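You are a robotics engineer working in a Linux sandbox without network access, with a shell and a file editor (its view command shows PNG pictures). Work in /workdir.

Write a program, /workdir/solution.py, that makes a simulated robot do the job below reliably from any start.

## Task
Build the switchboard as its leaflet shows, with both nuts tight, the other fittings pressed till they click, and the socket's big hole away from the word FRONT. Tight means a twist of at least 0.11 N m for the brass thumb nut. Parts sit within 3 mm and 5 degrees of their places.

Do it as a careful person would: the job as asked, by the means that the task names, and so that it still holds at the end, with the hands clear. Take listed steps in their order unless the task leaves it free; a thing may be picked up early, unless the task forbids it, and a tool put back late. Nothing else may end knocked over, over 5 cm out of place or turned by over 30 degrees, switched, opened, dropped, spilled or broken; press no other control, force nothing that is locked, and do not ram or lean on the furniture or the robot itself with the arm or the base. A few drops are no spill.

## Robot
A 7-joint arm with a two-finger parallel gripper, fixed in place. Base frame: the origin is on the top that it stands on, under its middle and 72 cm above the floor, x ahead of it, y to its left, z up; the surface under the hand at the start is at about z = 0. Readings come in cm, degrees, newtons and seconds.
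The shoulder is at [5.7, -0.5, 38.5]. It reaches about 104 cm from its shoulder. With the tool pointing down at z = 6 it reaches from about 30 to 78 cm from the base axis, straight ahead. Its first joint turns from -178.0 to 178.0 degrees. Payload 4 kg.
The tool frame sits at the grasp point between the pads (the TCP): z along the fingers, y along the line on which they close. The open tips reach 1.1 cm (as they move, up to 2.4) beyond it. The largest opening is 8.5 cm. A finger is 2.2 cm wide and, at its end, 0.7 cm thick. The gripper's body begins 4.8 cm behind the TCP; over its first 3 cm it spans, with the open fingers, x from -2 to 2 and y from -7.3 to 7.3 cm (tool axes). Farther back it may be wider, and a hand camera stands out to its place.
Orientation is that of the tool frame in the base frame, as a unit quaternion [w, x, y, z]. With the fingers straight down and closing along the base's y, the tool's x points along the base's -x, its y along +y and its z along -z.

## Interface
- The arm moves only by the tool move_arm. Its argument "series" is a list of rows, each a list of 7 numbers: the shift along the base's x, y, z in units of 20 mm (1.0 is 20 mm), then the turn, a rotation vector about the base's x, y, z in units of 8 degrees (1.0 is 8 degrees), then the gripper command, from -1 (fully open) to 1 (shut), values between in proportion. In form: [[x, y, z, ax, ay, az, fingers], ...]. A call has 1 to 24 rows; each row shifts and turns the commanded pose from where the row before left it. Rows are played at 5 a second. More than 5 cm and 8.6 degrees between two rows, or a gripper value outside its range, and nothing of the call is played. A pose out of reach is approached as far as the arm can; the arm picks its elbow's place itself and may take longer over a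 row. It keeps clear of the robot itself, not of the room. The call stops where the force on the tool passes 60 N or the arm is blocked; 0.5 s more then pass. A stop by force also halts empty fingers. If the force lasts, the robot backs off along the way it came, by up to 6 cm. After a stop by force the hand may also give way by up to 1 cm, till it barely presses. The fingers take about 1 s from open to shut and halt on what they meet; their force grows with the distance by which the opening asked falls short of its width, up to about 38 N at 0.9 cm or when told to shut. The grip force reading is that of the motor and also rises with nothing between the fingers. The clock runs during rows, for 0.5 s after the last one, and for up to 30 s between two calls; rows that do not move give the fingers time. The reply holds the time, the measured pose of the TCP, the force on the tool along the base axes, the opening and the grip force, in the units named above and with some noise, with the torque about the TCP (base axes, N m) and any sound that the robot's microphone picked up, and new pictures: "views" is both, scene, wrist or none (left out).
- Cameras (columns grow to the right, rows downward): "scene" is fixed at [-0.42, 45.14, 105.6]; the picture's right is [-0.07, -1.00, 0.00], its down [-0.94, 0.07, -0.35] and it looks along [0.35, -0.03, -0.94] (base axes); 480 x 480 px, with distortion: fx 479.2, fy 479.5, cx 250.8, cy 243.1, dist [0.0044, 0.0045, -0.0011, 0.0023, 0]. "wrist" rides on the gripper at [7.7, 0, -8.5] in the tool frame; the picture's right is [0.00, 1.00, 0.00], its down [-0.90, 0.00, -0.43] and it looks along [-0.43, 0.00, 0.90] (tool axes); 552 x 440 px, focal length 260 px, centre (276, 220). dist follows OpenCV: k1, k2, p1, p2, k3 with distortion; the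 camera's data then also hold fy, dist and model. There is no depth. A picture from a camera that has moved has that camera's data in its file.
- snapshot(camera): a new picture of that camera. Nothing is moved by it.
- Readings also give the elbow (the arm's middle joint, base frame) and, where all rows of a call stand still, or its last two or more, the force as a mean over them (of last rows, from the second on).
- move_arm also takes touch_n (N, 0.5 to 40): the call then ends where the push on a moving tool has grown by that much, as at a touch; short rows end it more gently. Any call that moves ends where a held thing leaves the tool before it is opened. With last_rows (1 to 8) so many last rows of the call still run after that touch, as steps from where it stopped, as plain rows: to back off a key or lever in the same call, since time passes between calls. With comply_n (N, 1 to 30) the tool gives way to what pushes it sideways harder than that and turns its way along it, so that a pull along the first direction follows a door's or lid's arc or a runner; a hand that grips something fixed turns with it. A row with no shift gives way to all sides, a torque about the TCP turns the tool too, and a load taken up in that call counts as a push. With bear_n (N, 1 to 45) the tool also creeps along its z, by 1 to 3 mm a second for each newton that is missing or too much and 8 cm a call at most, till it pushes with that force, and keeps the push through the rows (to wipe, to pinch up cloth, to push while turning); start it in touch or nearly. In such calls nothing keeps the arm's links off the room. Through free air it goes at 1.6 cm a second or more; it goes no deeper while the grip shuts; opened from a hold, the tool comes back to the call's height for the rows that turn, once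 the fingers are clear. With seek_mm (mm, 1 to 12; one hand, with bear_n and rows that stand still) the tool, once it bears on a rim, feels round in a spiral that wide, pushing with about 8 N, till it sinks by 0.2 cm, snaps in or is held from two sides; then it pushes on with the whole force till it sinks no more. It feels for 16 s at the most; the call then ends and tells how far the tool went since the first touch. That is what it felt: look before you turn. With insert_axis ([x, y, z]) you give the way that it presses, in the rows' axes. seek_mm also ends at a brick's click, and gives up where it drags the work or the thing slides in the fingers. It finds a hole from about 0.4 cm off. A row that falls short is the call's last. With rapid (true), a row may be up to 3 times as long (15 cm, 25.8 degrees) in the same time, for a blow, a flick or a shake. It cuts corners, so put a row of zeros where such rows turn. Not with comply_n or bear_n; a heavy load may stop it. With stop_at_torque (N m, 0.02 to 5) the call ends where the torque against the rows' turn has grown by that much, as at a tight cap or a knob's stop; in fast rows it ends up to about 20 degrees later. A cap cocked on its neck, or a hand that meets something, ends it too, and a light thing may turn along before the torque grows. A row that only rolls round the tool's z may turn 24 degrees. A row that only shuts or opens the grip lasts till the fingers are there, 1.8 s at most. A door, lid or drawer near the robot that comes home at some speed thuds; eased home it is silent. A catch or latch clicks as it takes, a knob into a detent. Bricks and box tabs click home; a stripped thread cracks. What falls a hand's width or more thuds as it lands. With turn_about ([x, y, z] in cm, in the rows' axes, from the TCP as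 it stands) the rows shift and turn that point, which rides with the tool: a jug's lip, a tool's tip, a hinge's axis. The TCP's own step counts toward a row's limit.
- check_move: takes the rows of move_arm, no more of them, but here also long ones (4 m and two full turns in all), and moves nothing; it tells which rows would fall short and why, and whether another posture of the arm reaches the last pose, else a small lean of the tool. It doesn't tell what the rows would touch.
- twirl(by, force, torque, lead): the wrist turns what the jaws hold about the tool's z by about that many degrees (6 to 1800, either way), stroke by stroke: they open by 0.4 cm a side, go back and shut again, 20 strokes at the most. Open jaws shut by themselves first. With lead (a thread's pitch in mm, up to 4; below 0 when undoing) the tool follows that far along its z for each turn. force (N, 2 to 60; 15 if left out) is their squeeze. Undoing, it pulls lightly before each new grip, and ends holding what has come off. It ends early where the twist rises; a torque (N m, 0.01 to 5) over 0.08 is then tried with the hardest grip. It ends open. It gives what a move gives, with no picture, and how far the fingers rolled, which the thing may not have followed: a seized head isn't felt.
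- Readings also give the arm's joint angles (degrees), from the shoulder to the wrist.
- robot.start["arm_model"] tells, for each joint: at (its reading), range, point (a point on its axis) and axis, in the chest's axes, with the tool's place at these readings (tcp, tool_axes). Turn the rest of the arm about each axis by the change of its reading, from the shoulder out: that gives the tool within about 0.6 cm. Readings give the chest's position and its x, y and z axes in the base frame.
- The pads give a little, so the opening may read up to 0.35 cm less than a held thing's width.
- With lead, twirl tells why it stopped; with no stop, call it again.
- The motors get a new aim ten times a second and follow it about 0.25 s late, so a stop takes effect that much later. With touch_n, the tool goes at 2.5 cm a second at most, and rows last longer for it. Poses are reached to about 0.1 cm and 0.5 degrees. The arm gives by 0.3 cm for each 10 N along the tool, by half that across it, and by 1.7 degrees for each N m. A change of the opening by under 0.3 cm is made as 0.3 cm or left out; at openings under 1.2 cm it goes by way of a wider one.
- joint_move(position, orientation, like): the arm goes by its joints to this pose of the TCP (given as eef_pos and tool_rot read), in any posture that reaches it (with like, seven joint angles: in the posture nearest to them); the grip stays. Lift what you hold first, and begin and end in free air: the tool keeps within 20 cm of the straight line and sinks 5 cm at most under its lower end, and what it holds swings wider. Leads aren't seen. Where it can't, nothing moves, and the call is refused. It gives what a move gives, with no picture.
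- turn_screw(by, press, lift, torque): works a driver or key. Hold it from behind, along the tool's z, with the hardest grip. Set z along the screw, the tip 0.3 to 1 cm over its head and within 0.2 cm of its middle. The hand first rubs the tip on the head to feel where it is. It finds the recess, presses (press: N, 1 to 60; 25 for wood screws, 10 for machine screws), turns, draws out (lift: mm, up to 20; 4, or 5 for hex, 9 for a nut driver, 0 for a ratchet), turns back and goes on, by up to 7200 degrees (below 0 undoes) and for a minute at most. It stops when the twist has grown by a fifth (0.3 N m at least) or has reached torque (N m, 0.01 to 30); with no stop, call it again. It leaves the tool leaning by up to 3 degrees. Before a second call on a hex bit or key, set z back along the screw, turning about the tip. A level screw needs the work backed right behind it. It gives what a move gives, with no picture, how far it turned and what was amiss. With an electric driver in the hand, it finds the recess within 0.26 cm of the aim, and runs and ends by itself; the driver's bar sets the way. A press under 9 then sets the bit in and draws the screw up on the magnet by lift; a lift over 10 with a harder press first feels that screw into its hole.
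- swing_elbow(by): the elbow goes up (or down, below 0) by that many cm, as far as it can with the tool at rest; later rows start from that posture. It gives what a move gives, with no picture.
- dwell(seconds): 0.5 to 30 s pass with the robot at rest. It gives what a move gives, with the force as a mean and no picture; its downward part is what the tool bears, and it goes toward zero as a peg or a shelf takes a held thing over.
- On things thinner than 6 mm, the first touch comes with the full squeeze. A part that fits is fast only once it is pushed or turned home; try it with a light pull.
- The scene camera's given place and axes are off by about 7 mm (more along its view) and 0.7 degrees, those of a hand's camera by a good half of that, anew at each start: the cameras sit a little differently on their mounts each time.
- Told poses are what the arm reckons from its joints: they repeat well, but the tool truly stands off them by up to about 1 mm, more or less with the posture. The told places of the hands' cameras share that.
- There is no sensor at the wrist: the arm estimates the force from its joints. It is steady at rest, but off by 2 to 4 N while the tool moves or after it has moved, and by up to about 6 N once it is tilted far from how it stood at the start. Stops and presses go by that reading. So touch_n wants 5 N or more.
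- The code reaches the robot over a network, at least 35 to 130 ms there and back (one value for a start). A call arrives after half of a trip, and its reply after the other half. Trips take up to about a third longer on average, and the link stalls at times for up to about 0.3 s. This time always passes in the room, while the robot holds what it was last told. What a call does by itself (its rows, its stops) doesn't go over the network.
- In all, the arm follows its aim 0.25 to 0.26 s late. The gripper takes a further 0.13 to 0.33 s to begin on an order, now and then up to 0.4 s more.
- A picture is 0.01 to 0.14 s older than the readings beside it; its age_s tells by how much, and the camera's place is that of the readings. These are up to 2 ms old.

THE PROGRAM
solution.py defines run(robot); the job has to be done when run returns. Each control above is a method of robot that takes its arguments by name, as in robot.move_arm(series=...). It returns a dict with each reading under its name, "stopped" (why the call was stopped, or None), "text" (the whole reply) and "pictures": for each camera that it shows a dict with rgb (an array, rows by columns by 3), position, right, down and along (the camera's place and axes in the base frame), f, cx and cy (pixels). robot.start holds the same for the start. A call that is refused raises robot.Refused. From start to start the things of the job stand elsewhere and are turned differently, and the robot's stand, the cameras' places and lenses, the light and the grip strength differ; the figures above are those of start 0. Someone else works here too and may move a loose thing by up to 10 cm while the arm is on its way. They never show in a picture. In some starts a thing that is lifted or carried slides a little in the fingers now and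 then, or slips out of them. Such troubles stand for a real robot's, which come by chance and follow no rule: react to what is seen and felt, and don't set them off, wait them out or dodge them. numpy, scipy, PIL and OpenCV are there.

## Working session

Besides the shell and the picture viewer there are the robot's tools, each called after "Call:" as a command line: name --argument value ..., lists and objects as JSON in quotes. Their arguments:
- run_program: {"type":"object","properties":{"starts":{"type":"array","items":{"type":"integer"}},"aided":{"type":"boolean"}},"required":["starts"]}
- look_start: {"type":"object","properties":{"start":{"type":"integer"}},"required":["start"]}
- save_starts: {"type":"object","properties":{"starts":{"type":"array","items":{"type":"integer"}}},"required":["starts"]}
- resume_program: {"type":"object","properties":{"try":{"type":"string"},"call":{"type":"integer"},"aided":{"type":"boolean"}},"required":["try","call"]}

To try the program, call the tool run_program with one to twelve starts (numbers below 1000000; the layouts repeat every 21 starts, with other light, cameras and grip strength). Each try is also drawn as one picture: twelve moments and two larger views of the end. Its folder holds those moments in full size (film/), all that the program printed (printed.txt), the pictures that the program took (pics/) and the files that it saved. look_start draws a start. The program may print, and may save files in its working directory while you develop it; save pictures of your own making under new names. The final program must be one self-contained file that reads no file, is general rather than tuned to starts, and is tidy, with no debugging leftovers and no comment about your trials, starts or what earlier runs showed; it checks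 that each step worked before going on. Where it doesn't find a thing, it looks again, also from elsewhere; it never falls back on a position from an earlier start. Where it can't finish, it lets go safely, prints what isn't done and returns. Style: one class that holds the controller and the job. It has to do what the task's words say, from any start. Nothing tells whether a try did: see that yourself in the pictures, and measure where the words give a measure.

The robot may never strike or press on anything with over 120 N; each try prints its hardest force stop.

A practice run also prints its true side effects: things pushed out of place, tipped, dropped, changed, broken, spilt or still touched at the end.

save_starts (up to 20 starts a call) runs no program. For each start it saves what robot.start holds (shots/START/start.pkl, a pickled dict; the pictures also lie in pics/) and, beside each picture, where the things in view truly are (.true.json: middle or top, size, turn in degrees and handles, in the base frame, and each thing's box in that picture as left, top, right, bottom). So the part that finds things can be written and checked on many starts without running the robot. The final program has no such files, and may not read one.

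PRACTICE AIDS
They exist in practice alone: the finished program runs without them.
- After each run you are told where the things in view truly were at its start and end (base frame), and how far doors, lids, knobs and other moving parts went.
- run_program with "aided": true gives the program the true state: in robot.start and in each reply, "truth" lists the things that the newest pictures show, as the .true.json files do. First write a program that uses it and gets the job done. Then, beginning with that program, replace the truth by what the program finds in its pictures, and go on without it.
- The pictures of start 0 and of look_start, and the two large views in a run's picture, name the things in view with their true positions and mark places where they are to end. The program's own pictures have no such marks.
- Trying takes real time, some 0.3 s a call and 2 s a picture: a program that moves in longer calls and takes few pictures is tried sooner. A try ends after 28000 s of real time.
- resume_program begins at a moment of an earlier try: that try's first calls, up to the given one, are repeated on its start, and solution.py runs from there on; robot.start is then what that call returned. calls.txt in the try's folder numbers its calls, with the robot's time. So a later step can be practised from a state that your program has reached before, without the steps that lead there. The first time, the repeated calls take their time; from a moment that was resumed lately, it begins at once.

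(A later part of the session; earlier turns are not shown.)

```bash
cd /workdir && wc -l src/* && cat src/a_geometry.py
```

```text
   67 src/a_geometry.py
  108 src/b_shapes.py
  145 src/c_robot.py
  328 src/d_vision.py
  153 src/e_search.py
  204 src/f_plan.py
  706 src/g_job.py
 1711 total
"""Builds the switchboard as its leaflet shows.

Lengths are in cm, angles in degrees, and poses are 4 x 4 matrices in the robot's base frame.
A part's frame has its origin in the middle of its underside, x along the board (to the right as
seen from FRONT), y away from FRONT and z up.
"""
from contextlib import suppress
from functools import lru_cache
from itertools import product
from types import SimpleNamespace

import cv2
import numpy as np
from scipy.spatial.transform import Rotation

# ---------------------------------------------------------------------------------------------
# Poses

X, Y, Z = np.eye(3)
inv = np.linalg.inv
norm = np.linalg.norm


def pose(rotation=np.eye(3), position=(0, 0, 0)):
    matrix = np.eye(4)
    matrix[:3, :3], matrix[:3, 3] = rotation, position
    return matrix


def turn(vector):
    """The rotation matrix of a rotation vector."""
    return cv2.Rodrigues(np.radians(np.asarray(vector, float)))[0]


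def turns(vectors):
    return Rotation.from_rotvec(vectors, degrees=True).as_matrix()


def turn_between(start, end):
    """The rotation vector, in the outer frame, that leads from one pose to another."""
    return Rotation.from_matrix(end[:3, :3] @ start[:3, :3].T).as_rotvec(degrees=True)


def level(x, y, z=0., yaw=0.):
    return pose(turn(Z * yaw), (x, y, z))


def nudge(change):
    """The pose of three shifts and a rotation vector."""
    return pose(turn(change[3:6]), change[:3])


def shifted(frame, offset):
    return pose(frame[:3, :3], frame[:3, 3] + offset)


def apply(frame, points):
    return np.asarray(points) @ frame[:3, :3].T + frame[:3, 3]


def bearing(vector):
    return np.degrees(np.arctan2(vector[1], vector[0]))


def wrap(angle):
    return (angle + 180) % 360 - 180
```

```bash
cd /workdir && cat src/b_shapes.py src/c_robot.py
```

```text
# ---------------------------------------------------------------------------------------------
# The shapes of the parts: stacks of upright prisms with a colour each

WOOD, WHITE, DARK, GREY, ORANGE, RED, BRASS, BROWN, ANY = range(9)
SLOT = 2.35
FLOOR, RIM, GRID_TOP, STUD_TOP, FACE_TOP = 1.65, 5.6, 6.4, 7.4, 7.8
STUD_X = 12.4
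BODY = 2.2


def block(length, width, bottom, top, colour, x=0., y=0.):
    corners = np.array([[-1, -1], [1, -1], [1, 1], [-1, 1]]) * [length / 2, width / 2] + [x, y]
    return SimpleNamespace(outline=corners, bottom=bottom, top=top, colour=colour)


def disc(diameter, bottom, top, colour, x=0., y=0.):
    sides = 16 if diameter > 1 else 8
    angles = (np.arange(sides) + .5) * 2 * np.pi / sides
    corners = np.c_[np.cos(angles), np.sin(angles)] * diameter / 2 / np.cos(np.pi / sides) ** .7 + [x, y]
    return SimpleNamespace(outline=corners, bottom=bottom, top=top, colour=colour)


def frame_of(length, width, window_length, window_width, bottom, top, colour):
    rail, end = (width - window_width) / 2, (length - window_length) / 2
    return ([block(end, width, bottom, top, colour, x=side * (length - end) / 2) for side in (-1, 1)]
            + [block(window_length, rail, bottom, top, colour, y=side * (width - rail) / 2) for side in (-1, 1)])


def module(length, colour=WHITE):
    return [block(length - .43, 3.99, 0, BODY, DARK), block(length, 4.48, BODY, 3.6, colour)]


def inside(points, low, high):
    return ((points[:, None] > low) & (points[:, None] < high)).all(2).any(1)


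def build_shape(solids):
    """The faces, short pieces of edge and bounding boxes of a list of prisms; flat ones are marks."""
    faces, pieces, low, high = [], [], [], []
    for index, solid in enumerate(solids):
        count = len(solid.outline)
        lower, upper = (np.c_[solid.outline, np.full(count, z)] for z in (solid.bottom, solid.top))
        normals = np.cross(np.roll(upper, -1, 0) - upper, Z)
        normals /= norm(normals, axis=1, keepdims=True)
        low.append(lower.min(0))
        high.append(upper.max(0))
        edges = []
        for i, j in zip(range(count), np.roll(range(count), -1)):
            if solid.top == solid.bottom:
                edges.append((upper[i], upper[j], Z, Z, False))
                continue
            faces.append((np.array([lower[i], lower[j], upper[j], upper[i]]), normals[i], index))
            edges += [(upper[i], upper[j], Z, normals[i], False), (lower[i], lower[j], -Z, normals[i], False),
                      (lower[j], upper[j], normals[i], normals[j], count > 4)]
        faces += [(upper, Z, index)] + [(lower, -Z, index)] * (solid.top > solid.bottom)
        for start, end, first, second, smooth in edges:
            length = norm(end - start)
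            cuts = np.linspace(0, 1, 1 + int(np.ceil(length / (.8 if length < 6 else 1.5))))
            along = start + (end - start) * (cuts if count > 4 else .06 + .88 * cuts)[:, None]
            pieces += [(a, b, first, second, smooth, index) for a, b in zip(along, along[1:])]
    low, high = np.array(low), np.array(high)
    start, end, first, second, smooth, owner = map(np.array, zip(*pieces))
    boxy = np.array([len(solid.outline) == 4 for solid in solids])
    covered = [inside((start + end) / 2 + .03 * way, low[boxy], high[boxy])
               for way in (first - second, second - first, first + second)]
    keep = ~(covered[0] | covered[1]) | covered[2]
    return SimpleNamespace(
        normals=np.array([face[1] for face in faces]), face_owner=np.array([face[2] for face in faces]),
        face_start=np.cumsum([0] + [len(face[0]) for face in faces]), low=low, high=high, boxy=boxy, colours=np.array([solid.colour for solid in solids]),
        start=start[keep], end=end[keep], first=first[keep], second=second[keep], smooth=smooth[keep],
        owner=owner[keep], middle=(low.min(0) + high.max(0)) / 2, size=high.max(0) - low.min(0),
        corners=np.vstack([face[0] for face in faces]))


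SOLIDS = {
    'base': [block(32, 8.4, 0, 1.2, ANY), block(21.9, 4.8, 1.2, FLOOR, WHITE),
             *frame_of(28.2, 5.6, 21.9, 4.8, 1.2, RIM, WHITE),
             *[disc(.42, RIM, STUD_TOP, ANY, x=x) for x in (-STUD_X, STUD_X)]],
    'grid': [*frame_of(28, 5.5, 9 * SLOT - .24, 4.06, 0, .8, GREY),
             *[block(.24, 4.06, 0, .8, GREY, x=(bar - 4.5) * SLOT) for bar in (1, 2, 3, 5, 6, 8)],
             *[disc(.6, .8, .8, DARK, x=x) for x in (-STUD_X, STUD_X)]],
    'cover': frame_of(28.6, 5.8, 21.26, 4.68, 0, 1.3, BROWN),
    'terminal': [block(5.4, 2.2, 0, 1.5, ORANGE),
                 *[disc(.65, 1.5, 1.5, BRASS, x, y) for x in (-1.8, 0, 1.8) for y in (-.52, .52)]],
    'nut': [disc(2.08, 0, .9, BRASS), disc(.52, .9, .9, DARK)],
    'rocker': [*module(2.23), block(1.8, 3.8, 3.6, 3.83, WHITE)],
    'indicator': [*module(2.23), block(1.33, 2.74, 3.6, 3.72, RED)],
    'charger': module(2.23, DARK),
    'regulator': [*module(4.59), disc(.55, 3.6, 4.7, ANY),
                  *[disc(.24, 3.6, 3.6, DARK, 1.87 * np.cos(a), 1.87 * np.sin(a)) for a in np.arange(8) * np.pi / 4]],
    'socket': [*module(4.59), disc(.72, 3.6, 3.6, DARK, 0, 1.1), *[disc(.55, 3.6, 3.6, DARK, x, -.7) for x in (-.95, .95)]],
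    'knob': [disc(2.66, 0, 1.5, GREY)],
}
SHAPES = {kind: build_shape(solids) for kind, solids in SOLIDS.items()}
ROUND = ('nut', 'knob')
LONG = ('base', 'grid', 'cover')
NARROW = ('rocker', 'indicator', 'charger')
WIDE = ('regulator', 'socket')


@lru_cache(None)
def resting(kind, tilt):
    """The pose in which a part, tilted by this rotation vector, lies on the table with its middle over the origin."""
    frame = pose(turn(tilt))
    middle = apply(frame, SHAPES[kind].middle)
    return shifted(frame, [-middle[0], -middle[1], -apply(frame, SHAPES[kind].corners)[:, 2].min()])


# ---------------------------------------------------------------------------------------------
# The arm and the hand

SHOULDER = np.array([6., 0., 38.48])
UPPER_ARM, FOREARM, HAND = 42.08, 31.44, 30.95
OPEN = 8.53
CAMERA = np.array([7.7, 0., -8.5])
STAND = np.array([(-20., -12., 5.8), (11.3, 20.3, 8.8)])
JOINT_AXES = (Z, Y, -Z, Y, -Z, Y, -Z)
JOINT_COMFORT = np.array([(-125, -8, -110, 0, -112, -28, -168), (125, 122, 110, 146, 112, 116, 168)])
LINK_LENGTHS = (0, UPPER_ARM, 0, FOREARM, 0, HAND, 0)


def tip_reach(opening):
    """How far the finger tips lie beyond the tool frame."""
    return np.sqrt(5.75 ** 2 - (3.7 - (OPEN - opening) / 2) ** 2) - 3.3


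def tool_axes(heading, pitch=0.):
    """The hand with its camera side towards a heading, its fingers lifted that way by the pitch."""
    return turn(Z * heading) @ turn(-Y * pitch) @ np.diag([1., -1., -1.])


def finger_pieces(opening):
    """Half thickness and outline (y, z in the tool frame) of a finger's pad, its back and its links."""
    y, z = opening / 2, tip_reach(opening)
    return [(1.1, [(y, z), (y + .7, z), (y + .7, z - 3.75), (y, z - 3.75)]),
            (.8, [(y + .7, z - .4), (y + 1.3, z - 1.2), (y + 1.4, z - 3.4), (y + 2.9, z - 4.5), (y + .2, z - 4.5)]),
            (1.5, [(y + .2, z - 4.1), (y + 3.1, z - 4.6), (max(y + 3.1, 6.), -6.), (6.8, -8.5), (.7, -7.7)])]


def hand_balls(opening):
    """Balls (x, y, z, radius in the tool frame) that cover the hand; the first twelve are the fingers' ends."""
    y, z = opening / 2, tip_reach(opening)
    finger = [(.6, y + .35, z - .5, .5), (.4, y + .65, z - 1.6, .75), (.4, y + .65, z - 2.9, .75),
              (.4, y + 1.7, z - 5.4, 1.4), (.4, 5.3, -7.3, 1.6)]
    return np.array([(i * x, j * y, z, radius) for x, y, z, radius in finger for i in (-1, 1) for j in (-1, 1)]
                    + [(0, 0, -z, 3.8) for z in (9, 12, 15)] + [(0, 0, -z, 4.7) for z in (19, 23, 27, HAND)]
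                    + [(8.3, 0, -9.7, 2.5)] + [(5.5, y, -15.5, 2.5) for y in (-3, 0, 3)])


def carried(tools, points):
    """Where points of the tool frame are for each of several poses."""
    return points @ tools[:, :3, :3].transpose(0, 2, 1) + tools[:, None, :3, 3]


def table_room(tools, opening):
    """How high the hand, but for the fingers' ends, stays over the table."""
    balls = hand_balls(opening)[12:]
    return (carried(tools, balls[:, :3])[..., 2] - balls[:, 3]).min(1)


def polar(tools):
    """Poses as the wrist's azimuth and radius, the tool's height, its lean (two angles) and its twist."""
    wrist = tools[:, :3, 3] - HAND * tools[:, :3, 2] - SHOULDER
    azimuth = bearing(wrist.T)
    local = turns(np.outer(-azimuth, Z)) @ tools[:, :3, :3] @ tool_axes(0)
    twist = np.degrees(np.arctan2(local[:, 1, 0] - local[:, 0, 1], local[:, 0, 0] + local[:, 1, 1]))
    lean = Rotation.from_matrix(local @ turns(np.outer(-twist, Z))).as_rotvec(degrees=True)
    return np.c_[azimuth, norm(wrist[:, :2], axis=1), tools[:, 2, 3], lean[:, :2], twist]


def from_polar(rows):
    around = turns(np.outer(rows[:, 0], Z))
    tools = np.tile(np.eye(4), (len(rows), 1, 1))
    tools[:, :3, :3] = around @ turns(rows[:, 3:6] * [1, 1, 0]) @ turns(np.outer(rows[:, 5], Z)) @ tool_axes(0)
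    tools[:, :3, 3] = SHOULDER + around[:, :, 0] * rows[:, 1:2] + HAND * tools[:, :3, 2]
    tools[:, 2, 3] = rows[:, 2]
    return tools


def forearm(tools):
    """The places of the wrist and of the raised elbow."""
    wrist = tools[:, :3, 3] - HAND * tools[:, :3, 2]
    distance = norm(wrist - SHOULDER, axis=1, keepdims=True)
    line = (wrist - SHOULDER) / distance
    up = Z - line * line[:, 2:]
    along = np.clip((UPPER_ARM ** 2 - FOREARM ** 2 + distance ** 2) / 2 / distance, 0, UPPER_ARM)
    return wrist, SHOULDER + along * line + np.sqrt(UPPER_ARM ** 2 - along ** 2) * up / norm(up, axis=1, keepdims=True)


def droop(tools):
    """How far the hand bends down from the line of the raised forearm, in the arm's plane."""
    wrist, elbow = forearm(tools)
    side = np.cross(Z, wrist - SHOULDER)
    sine = (np.cross(wrist - elbow, tools[:, :3, 2]) * side).sum(1) / norm(side, axis=1) / FOREARM
    return np.degrees(np.arcsin(np.clip(sine, -1, 1)))


def strain(tools):
    """How awkward poses are for the arm: 0 is easy, 50 and more is out of reach."""
    wrist, elbow = forearm(tools)
    distance = norm(wrist - SHOULDER, axis=1)
    bend = np.degrees(np.arccos(np.clip(((wrist - elbow) * tools[:, :3, 2]).sum(1) / FOREARM, -1, 1)))
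    azimuth, radius, *_, twist = polar(tools).T
    ahead = ((elbow - SHOULDER) * (wrist - SHOULDER))[:, :2].sum(1) / radius
    nearest = np.hypot(radius, np.maximum(np.abs(wrist[:, 2] + 1.5 - SHOULDER[2]) - 1.5, 0))
    slack = np.array([(nearest - 24.7) / 2, 72.6 - distance, (radius - 17) / 3, ahead / 3, (108 - bend) / 8,
                      (droop(tools) + 20) / 10, (101 - np.abs(azimuth)) / 2, (160 - np.abs(twist)) / 15])
    return (np.maximum(3 - slack, 0) + 50 * (slack < 0)).sum(0) + np.abs(twist) / 60


def links(joints):
    """The places and axes of the joints at some angles, and the pose of the arm's end."""
    frame, places, axes = pose(position=SHOULDER), [], []
    for angle, axis, length in zip(joints, JOINT_AXES, LINK_LENGTHS):
        places.append(frame[:3, 3])
        axes.append(frame[:3, :3] @ axis)
        frame = frame @ pose(turn(axis * angle)) @ pose(position=Z * length)
    return np.array(places), np.array(axes), frame


def postures(joints, path):
    """The joints' angles and places along a path, for an arm that follows it by the smallest steps."""
    angles, spots = [], []
    for goal in path @ inv(path[0]) @ links(joints)[2]:
        for _ in range(2):
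            places, axes, end = links(joints)
            slope = np.c_[np.cross(axes, end[:3, 3] - places) / 100, axes]
            miss = np.r_[np.degrees((goal - end)[:3, 3] / 100), turn_between(end, goal)]
            joints = joints + slope @ np.linalg.solve(slope.T @ slope + 1e-5 * np.eye(6), miss)
        angles.append(joints)
        spots.append(places)
    return np.array(angles), np.array(spots)


def difference(start, end):
    """The distance and the angle between two poses."""
    return norm(end[:3, 3] - start[:3, 3]), norm(turn_between(start, end))


def within(start, end, distance, angle):
    return bool((np.array(difference(start, end)) <= (distance, angle)).all())


def trace(corners):
    """Poses, a row apart, along straight lines between corners in polar terms."""
    rows = [corners[:1]]
    for start, end in zip(corners, corners[1:]):
        azimuth, radius, height, *lean, twist = end - start
        sweep = np.radians(azimuth) * (max(start[1], end[1]) + norm(start[3:5]) / 2)
        count = max((norm([sweep, radius, 1.5 * height]) + norm(lean) * .3) / 4.4, norm([*lean, azimuth + twist]) / 8)
        rows.append(np.linspace(start, end, int(np.ceil(count)) + 1)[1:])
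    return from_polar(np.vstack(rows))
```

```bash
cd /workdir && cat src/d_vision.py
```

```text
# ---------------------------------------------------------------------------------------------
# Colours. A pixel is described by log green, log red/green and log green/blue, each less the
# table's value. Every row is one look of a material: its share, mean and spread.

LOOKS = np.array([
    (WOOD, .65, -.05, 0, 0, .2, .025, .075), (WOOD, .22, -.45, .04, .1, .25, .035, .09),
    (WOOD, .04, -1.1, .12, .15, .4, .07, .16), (WOOD, .09, .15, -.03, -.15, .15, .03, .08),
    (WHITE, .6, .33, -.21, -.57, .24, .03, .07), (WHITE, .27, -.1, -.17, -.48, .27, .04, .08),
    (WHITE, .13, -.42, -.11, -.36, .35, .05, .11),
    (DARK, .55, -.76, -.21, -.6, .27, .04, .08), (DARK, .45, -1.4, -.06, -.3, .45, .1, .22),
    (GREY, .75, 0, -.23, -.62, .2, .03, .07), (GREY, .25, -.7, -.15, -.47, .44, .05, .11),
    (ORANGE, .65, -.1, .35, .56, .25, .06, .27), (ORANGE, .35, -.8, .55, .88, .3, .11, .28),
    (RED, .45, -1.7, 1.15, -.13, .4, .25, .2), (RED, .55, -.9, .6, -.25, .4, .25, .25),
    (BRASS, .45, -.2, .06, .72, .22, .04, .18), (BRASS, .3, -.8, .23, .88, .4, .1, .3),
    (BRASS, .17, .16, .01, .5, .2, .035, .15), (BRASS, .08, .6, -.15, 0, .15, .08, .3),
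    (BROWN, .75, -.42, .04, -.29, .23, .055, .11), (BROWN, .25, -1.3, .2, -.05, .42, .09, .22),
])
TONE_LOW, TONE_STEP, TONE_COUNT = np.array([-2.6, -.45, -1.]), np.array([.1, .02, .04]), np.array([38, 80, 60])


def colour_tables():
    """For each tone: the evidence for each colour against the background, and the chance that it is not the table."""
    tones = (TONE_LOW + TONE_STEP * np.indices(TONE_COUNT).reshape(3, -1).T).astype(np.float32)
    density = np.full((ANY, len(tones)), .003, np.float32)
    for colour, share, *look in LOOKS:
        mean, spread = np.array(look[:3]), np.array(look[3:])
        density[int(colour)] += share * np.exp(-.5 * (((tones - mean) / spread) ** 2).sum(1)) / spread.prod() / 15.7
    other = .25 * density[1:].mean(0)
    background = .75 * density[WOOD] + other
    foreign = other / background
    evidence = np.clip(np.log(density / background), -2, 2) / 2
    evidence[WOOD] = -.6 * foreign
    return np.vstack([evidence, 0 * foreign]).astype(np.float32), foreign.astype(np.float32)


EVIDENCE, FOREIGN = colour_tables()


def table_tone(tones, guess=None):
    """The tone of the table's wood among a picture's pixels."""
    tones = tones[::4, ::4].reshape(-1, 3)
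    if guess is None:
        warm = tones[(tones[:, 2] > .45) & (tones[:, 1] > .08) & (tones[:, 0] > 4)]
        guess = np.median(warm if len(warm) else tones, 0)
    for _ in range(3):
        near = tones[(np.abs(tones - guess) < (.6, .05, .15)).all(1)]
        if len(near) > 600:
            guess = np.array([np.percentile(near[:, 0], 60), *np.median(near[:, 1:], 0)])
    return guess


def tones_of(rgb):
    red, green, blue = cv2.split(np.log(cv2.GaussianBlur(rgb.astype(np.float32), (0, 0), .6) + 6))
    return cv2.merge([green, red - green, green - blue])


# ---------------------------------------------------------------------------------------------
# Pictures


def develop(shot, tool, opening, lens, wood):
    """Prepares a picture of the hand's camera for measuring."""
    left, _, right = np.linalg.svd(np.array([shot['right'], shot['down'], shot['along']]).T)
    rgb = np.asarray(shot['rgb'])
    tones = tones_of(rgb)
    wood = table_tone(tones, wood)
    steps = np.clip(np.rint((tones - (wood + TONE_LOW).astype(np.float32)) / TONE_STEP.astype(np.float32)),
                    0, TONE_COUNT - 1).astype(np.int32)
    picture = SimpleNamespace(
        shot=shot, rgb=rgb, wood=wood, tool=tool, opening=opening, told=pose(left @ right, shot['position']),
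        focal=shot['f'], centre=np.array([shot['cx'], shot['cy']]) - .5,
        tone=(steps[..., 0] * TONE_COUNT[1] + steps[..., 1]) * TONE_COUNT[2] + steps[..., 2])
    mount(picture, lens)
    return picture


def mount(picture, lens):
    """Corrects the camera's told place by its measured offset, and masks the fingers."""
    picture.camera = picture.told @ lens
    picture.inverse = inv(picture.camera)
    hand = np.zeros(picture.tone.shape, np.uint8)
    for (half, outline), side in product(finger_pieces(picture.opening), (-1, 1)):
        corners = apply(picture.tool, [(x, side * y, z) for x in (-half, half) for y, z in outline])
        cv2.fillConvexPoly(hand, cv2.convexHull(subpixels(project(picture, corners))), 1, shift=4)
    hand[-16:] = 1
    picture.clear = cv2.dilate(hand, np.ones((5, 5), np.uint8)) == 0


def project(picture, points):
    local = apply(picture.inverse, points)
    return local[..., :2] / np.maximum(local[..., 2:], .5) * picture.focal + picture.centre


def scale_at(picture, point):
    """Pixels per cm at a point."""
    return picture.focal / max(apply(picture.inverse, point)[2], .5)


def sample(image, pixels, outside=0., method=cv2.INTER_LINEAR):
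    """An image's values at an array of pixels with two leading axes."""
    return cv2.remap(image, pixels.astype(np.float32), None, method, borderValue=outside)


def in_view(picture, points, margin=0):
    pixels = np.rint(project(picture, points)).astype(int)
    size = np.array(picture.clear.shape[::-1])
    within = ((pixels >= margin) & (pixels < size - margin)).all(-1) & (apply(picture.inverse, points)[..., 2] > 3)
    pixels = np.clip(pixels, 0, size - 1)
    return within & picture.clear[pixels[..., 1], pixels[..., 0]]


def subpixels(pixels):
    return np.rint(np.clip(pixels, -3e4, 3e4) * 16).astype(np.int32)


def paint(image, picture, thing, origin=(0, 0), zoom=1.):
    """Draws a thing's colour numbers into an image whose corner lies at a pixel of the picture."""
    shape = thing.shape
    eye = (picture.camera[:3, 3] - thing.pose[:3, 3]) @ thing.pose[:3, :3]
    depth = np.maximum(shape.low[:, 2] - eye[2], eye[2] - shape.high[:, 2])[shape.face_owner]
    pixels = subpixels((project(picture, apply(thing.pose, shape.corners)) - origin + .5) * zoom - .5)
    facing = ((eye - shape.corners[shape.face_start[:-1]]) * shape.normals).sum(1) > 0
    order = np.lexsort((shape.normals[:, 2], -depth))
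    for face in order[facing[order]]:
        cv2.fillConvexPoly(image, pixels[shape.face_start[face]:shape.face_start[face + 1]],
                           int(shape.colours[shape.face_owner[face]]), shift=4)
    return image


def window(picture, things, margin, zoom):
    """A magnified window on some things: its corner in the picture and, for each of its pixels, the picture's pixel."""
    pixels = project(picture, np.vstack([apply(thing.pose, thing.shape.corners) for thing in things]))
    low = np.clip(pixels.min(0) - margin, -60, 600)
    size = np.ceil((np.clip(pixels.max(0) + margin, low + 2, 620) - low) * zoom).astype(int)
    return low, np.dstack(np.meshgrid(*[(np.arange(n) + .5) / zoom - .5 for n in size])) + low


def unexplained(picture, things, margin=2):
    """The pixels that show neither the fingers nor one of these things."""
    image = np.zeros(picture.clear.shape, np.uint8)
    for thing in things:
        if (apply(picture.inverse @ thing.pose, thing.shape.corners)[:, 2] > 2).all():
            paint(image, picture, thing)
    return picture.clear & (cv2.dilate(image, np.ones((2 * margin + 1,) * 2, np.uint8)) == 0)


def new_thing(kind, frame):
    return SimpleNamespace(kind=kind, shape=SHAPES[kind], pose=frame, agreement=0., trust=0., riders=[])


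def move_thing(thing, motion):
    for member in [thing, *thing.riders]:
        member.pose = motion @ member.pose


def middle_of(thing):
    return apply(thing.pose, thing.shape.middle)


# ---------------------------------------------------------------------------------------------
# Matching a part's colours to pictures


def match(pictures, masks, guesses, radius):
    """Slides each guessed thing over the table, up to a radius, to where its colours fit the pictures best.

    All guesses lie at about one place. They come back best first.
    """
    centre = middle_of(guesses[0])
    span = np.linspace(-radius, radius, 2 * int(radius / .24) + 1)
    offsets = np.array([(x, y, 0) for x in span for y in span if np.hypot(x, y) < 1.1 * radius])
    totals = np.zeros((len(guesses), len(offsets)), np.float32)
    for picture, mask in zip(pictures, masks):
        scale = scale_at(picture, centre)
        zoom = 5 / scale
        low, lookup = window(picture, guesses[::len(guesses) // 12 + 1], .8 * scale, zoom)
        images = np.array([paint(np.zeros(lookup.shape[:2], np.uint8), picture, guess, low, zoom) for guess in guesses])
        near = np.array([cv2.dilate(image, np.ones((5, 5), np.uint8)) > 0 for image in images])
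        slides = project(picture, centre + offsets) - project(picture, centre)
        for colour in range(ANY):
            chosen = (images == colour) & near
            used = chosen.any(0)
            if used.any():
                patches = sample(EVIDENCE[colour][picture.tone] * mask, lookup[used] + slides[:, None])
                totals += chosen[:, used].astype(np.float32) @ patches.T
    for guess, total in zip(guesses, totals):
        guess.pose, guess.score = shifted(guess.pose, offsets[total.argmax()]), total.max()
    return sorted(guesses, key=lambda guess: -guess.score)


def appraise(pictures, masks, thing):
    """Rates how well a thing's colours fit the pictures.

    score: the evidence in square cm; quality: its mean over the thing; sight: the share of the
    thing in view; crowding: the share of its surroundings that is neither table nor explained.
    """
    score = area = whole = rim_score = rim_area = 0
    for picture, mask in zip(pictures, masks):
        scale = scale_at(picture, middle_of(thing))
        low, lookup = window(picture, [thing], .6 * scale, 12 / scale)
        image = paint(np.zeros(lookup.shape[:2], np.uint8), picture, thing, low, 12 / scale)
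        tone = sample(picture.tone.astype(np.float32), lookup, method=cv2.INTER_NEAREST).astype(int)
        shown = sample(mask.astype(np.uint8), lookup, method=cv2.INTER_NEAREST) > 0
        rim = (cv2.dilate(image, np.ones((11, 11), np.uint8)) > 0) & (image == 0) & shown
        own = (image > 0) & (image != ANY)
        score += EVIDENCE[image[own & shown], tone[own & shown]].sum()
        area += (own & shown).sum()
        whole += own.sum()
        rim_score += FOREIGN[tone[rim]].sum()
        rim_area += rim.sum()
    thing.score, thing.quality = (score - .6 * rim_score) / 144 / len(pictures), score / (area + 1)
    thing.sight, thing.crowding = area / (whole + 1), rim_score / (rim_area + 1)
    thing.trust = min(thing.quality, .6) + thing.agreement - thing.crowding - 2 * max(0, .6 - thing.sight)
    return thing


def brightness(picture, points):
    """The log brightness at some points; NaN at those out of view."""
    values = sample(picture.rgb, project(picture, points)[None])[0, :, 1]
    return np.where(in_view(picture, points), np.log(values + 6.), np.nan)


# ---------------------------------------------------------------------------------------------
# Fitting a part's edges to pictures


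def hidden(points, eye, thing, skip=None):
    """Which points a thing's boxes hide from an eye; each point's own box may be skipped."""
    frame, shape = inv(thing.pose), thing.shape
    start = apply(frame, points)[:, None]
    ray = apply(frame, eye) - start + 1e-9
    margin = np.where(shape.boxy, .015, .08 * (shape.high - shape.low)[:, 0])[:, None] * [1, 1, 0] + [0, 0, .015]
    near, far = (shape.low + margin - start) / ray, (shape.high - margin - start) / ray
    enter, leave = np.minimum(near, far).max(2), np.maximum(near, far).min(2)
    hit = (leave > np.maximum(enter, 0)) & (enter < 1) & (shape.high[:, 2] > shape.low[:, 2])
    if skip is not None:
        hit[np.arange(len(points)), skip] = False
    return hit.any(1)


def find_edges(picture, thing, others, reach):
    """Looks up to some pixels across each visible piece of a thing's edges for the edge in the picture.

    Returns the pieces' middles in the thing's frame, the pixels found, the directions across and weights.
    """
    shape, eye = thing.shape, picture.camera[:3, 3]
    middle = (shape.start + shape.end) / 2
    ray = apply(inv(thing.pose), eye) - middle
    first, second = (ray * shape.first).sum(1) > 0, (ray * shape.second).sum(1) > 0
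    points = apply(thing.pose, middle)
    use = np.where(shape.smooth, first != second, first | second) & in_view(picture, points, 5)
    use[use] = ~hidden(points[use], eye, thing, shape.owner[use])
    for other in others:
        if other is not thing and use.any():
            use[use] = ~hidden(points[use], eye, other)
    start, end = (project(picture, apply(thing.pose, ends[use])) for ends in (shape.start, shape.end))
    if not len(start):
        return np.zeros((0, 3)), start, start, np.zeros(0)
    along = end - start
    length = norm(along, axis=1) + 1e-9
    across = along[:, ::-1] * [-1, 1] / length[:, None]
    steps = np.arange(-reach - 1, reach + 1.01, .5)
    pixels = (start[:, None, None] + np.linspace(.1, .9, 5)[:, None, None] * along[:, None, None]
              + steps[:, None] * across[:, None, None]).reshape(-1, len(steps), 2)
    profile = sample(picture.rgb, pixels, method=cv2.INTER_CUBIC).reshape(len(start), 5, -1, 3).mean(1)
    profile = profile @ np.array([[.3, .5, .2], [1.2, -1.2, 0], [0, 1.2, -1.2]]).T * 120 / np.exp(picture.wood[0])
    slope = norm(profile[:, 2:] - profile[:, :-2], axis=2)
    steps = steps[2:-2]
    peak = (slope[:, 1:-1] >= slope[:, :-2]) & (slope[:, 1:-1] > slope[:, 2:])
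    centre = project(picture, points[use])
    inner = project(picture, apply(thing.pose, (shape.low + shape.high)[shape.owner[use]] / 2)) - centre
    inward = np.sign((inner * across).sum(1))[:, None]
    beside = np.rint(centre[:, None] + (steps + 1.5 * inward)[..., None] * across[:, None]).astype(int)
    beside = np.clip(beside, 0, np.array(picture.tone.shape[::-1]) - 1)
    own = EVIDENCE[shape.colours[shape.owner[use]][:, None], picture.tone[beside[..., 1], beside[..., 0]]]
    appeal = peak * np.sqrt(slope[:, 1:-1]) * np.exp(-(steps / reach) ** 2) * (1.6 + own)
    rows, best = np.arange(len(start)), appeal.argmax(1)
    before, top, after = (slope[rows, best + k] for k in range(3))
    offset = steps[best] + np.clip(.25 * (before - after) / np.minimum(before - 2 * top + after, -1e-6), -.5, .5)
    weight = np.clip((top - 3) / 15, 0, 1) * (appeal.max(1) > 0) * np.minimum(length / 6, 1)
    return middle[use], centre + offset[:, None] * across, across, weight


def fit_edges(pictures, things, spread, others=(), axes=np.eye(3), reaches=(4, 3, 2, 2), lens=None):
    """Moves things, each with its riders, till their edges lie on those of the pictures.

    spread: how far they are expected to be off, as shifts and turns along some axes. Given a lens,
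    the camera's offset is fitted along with them, and returned.
    """
    count = 6 * len(things)
    stiffness = 1 / np.r_[np.tile(spread, len(things)), [1e-6] * 6 if lens is None else [.7] * 3 + [1.] * 3] ** 2
    moved = np.zeros(count + 6)
    members = [(index, member) for index, thing in enumerate(things) for member in [thing, *thing.riders]]
    scenery = [*others, *[member for _, member in members]]
    for reach in reaches:
        found = [(picture, index, member, find_edges(picture, member, scenery, reach))
                 for picture in pictures for index, member in members]
        for _ in range(3):
            hessian, gradient = np.diag(stiffness), stiffness * moved
            agreeing, total = np.zeros((2, len(things)))
            for picture, index, member, (local, pixels, across, weight) in found:
                points = apply(member.pose, local)
                seen = apply(picture.inverse, points)
                miss = ((project(picture, points) - pixels) * across).sum(1)
                slope = np.c_[across, -(across * seen[:, :2]).sum(1) / seen[:, 2]] * picture.focal / seen[:, 2:]
                push = slope @ picture.camera[:3, :3].T
                jacobian = np.zeros((len(miss), count + 6))
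                jacobian[:, 6 * index:6 * index + 6] = np.c_[
                    push @ axes, np.radians(np.cross(points - middle_of(things[index]), push)) @ axes]
                jacobian[:, count:] = -np.c_[slope, np.radians(np.cross(seen, slope))]
                belief = weight / (1 + (miss / max(.5, reach / 4)) ** 2)
                hessian += jacobian.T @ (jacobian * belief[:, None])
                gradient += jacobian.T @ (belief * miss)
                agreeing[index] += (weight * (np.abs(miss) < 1)).sum()
                total[index] += np.minimum(1, weight + .3).sum()
            step = -np.linalg.solve(hessian, gradient)
            moved += step
            for index, thing in enumerate(things):
                pivot = pose(axes, middle_of(thing))
                move_thing(thing, pivot @ nudge(step[6 * index:6 * index + 6]) @ inv(pivot))
                thing.agreement = agreeing[index] / (total[index] + 1)
            if lens is not None:
                lens = lens @ nudge(step[count:])
                for picture in pictures:
                    picture.camera = picture.told @ lens
                    picture.inverse = inv(picture.camera)
    return lens
```

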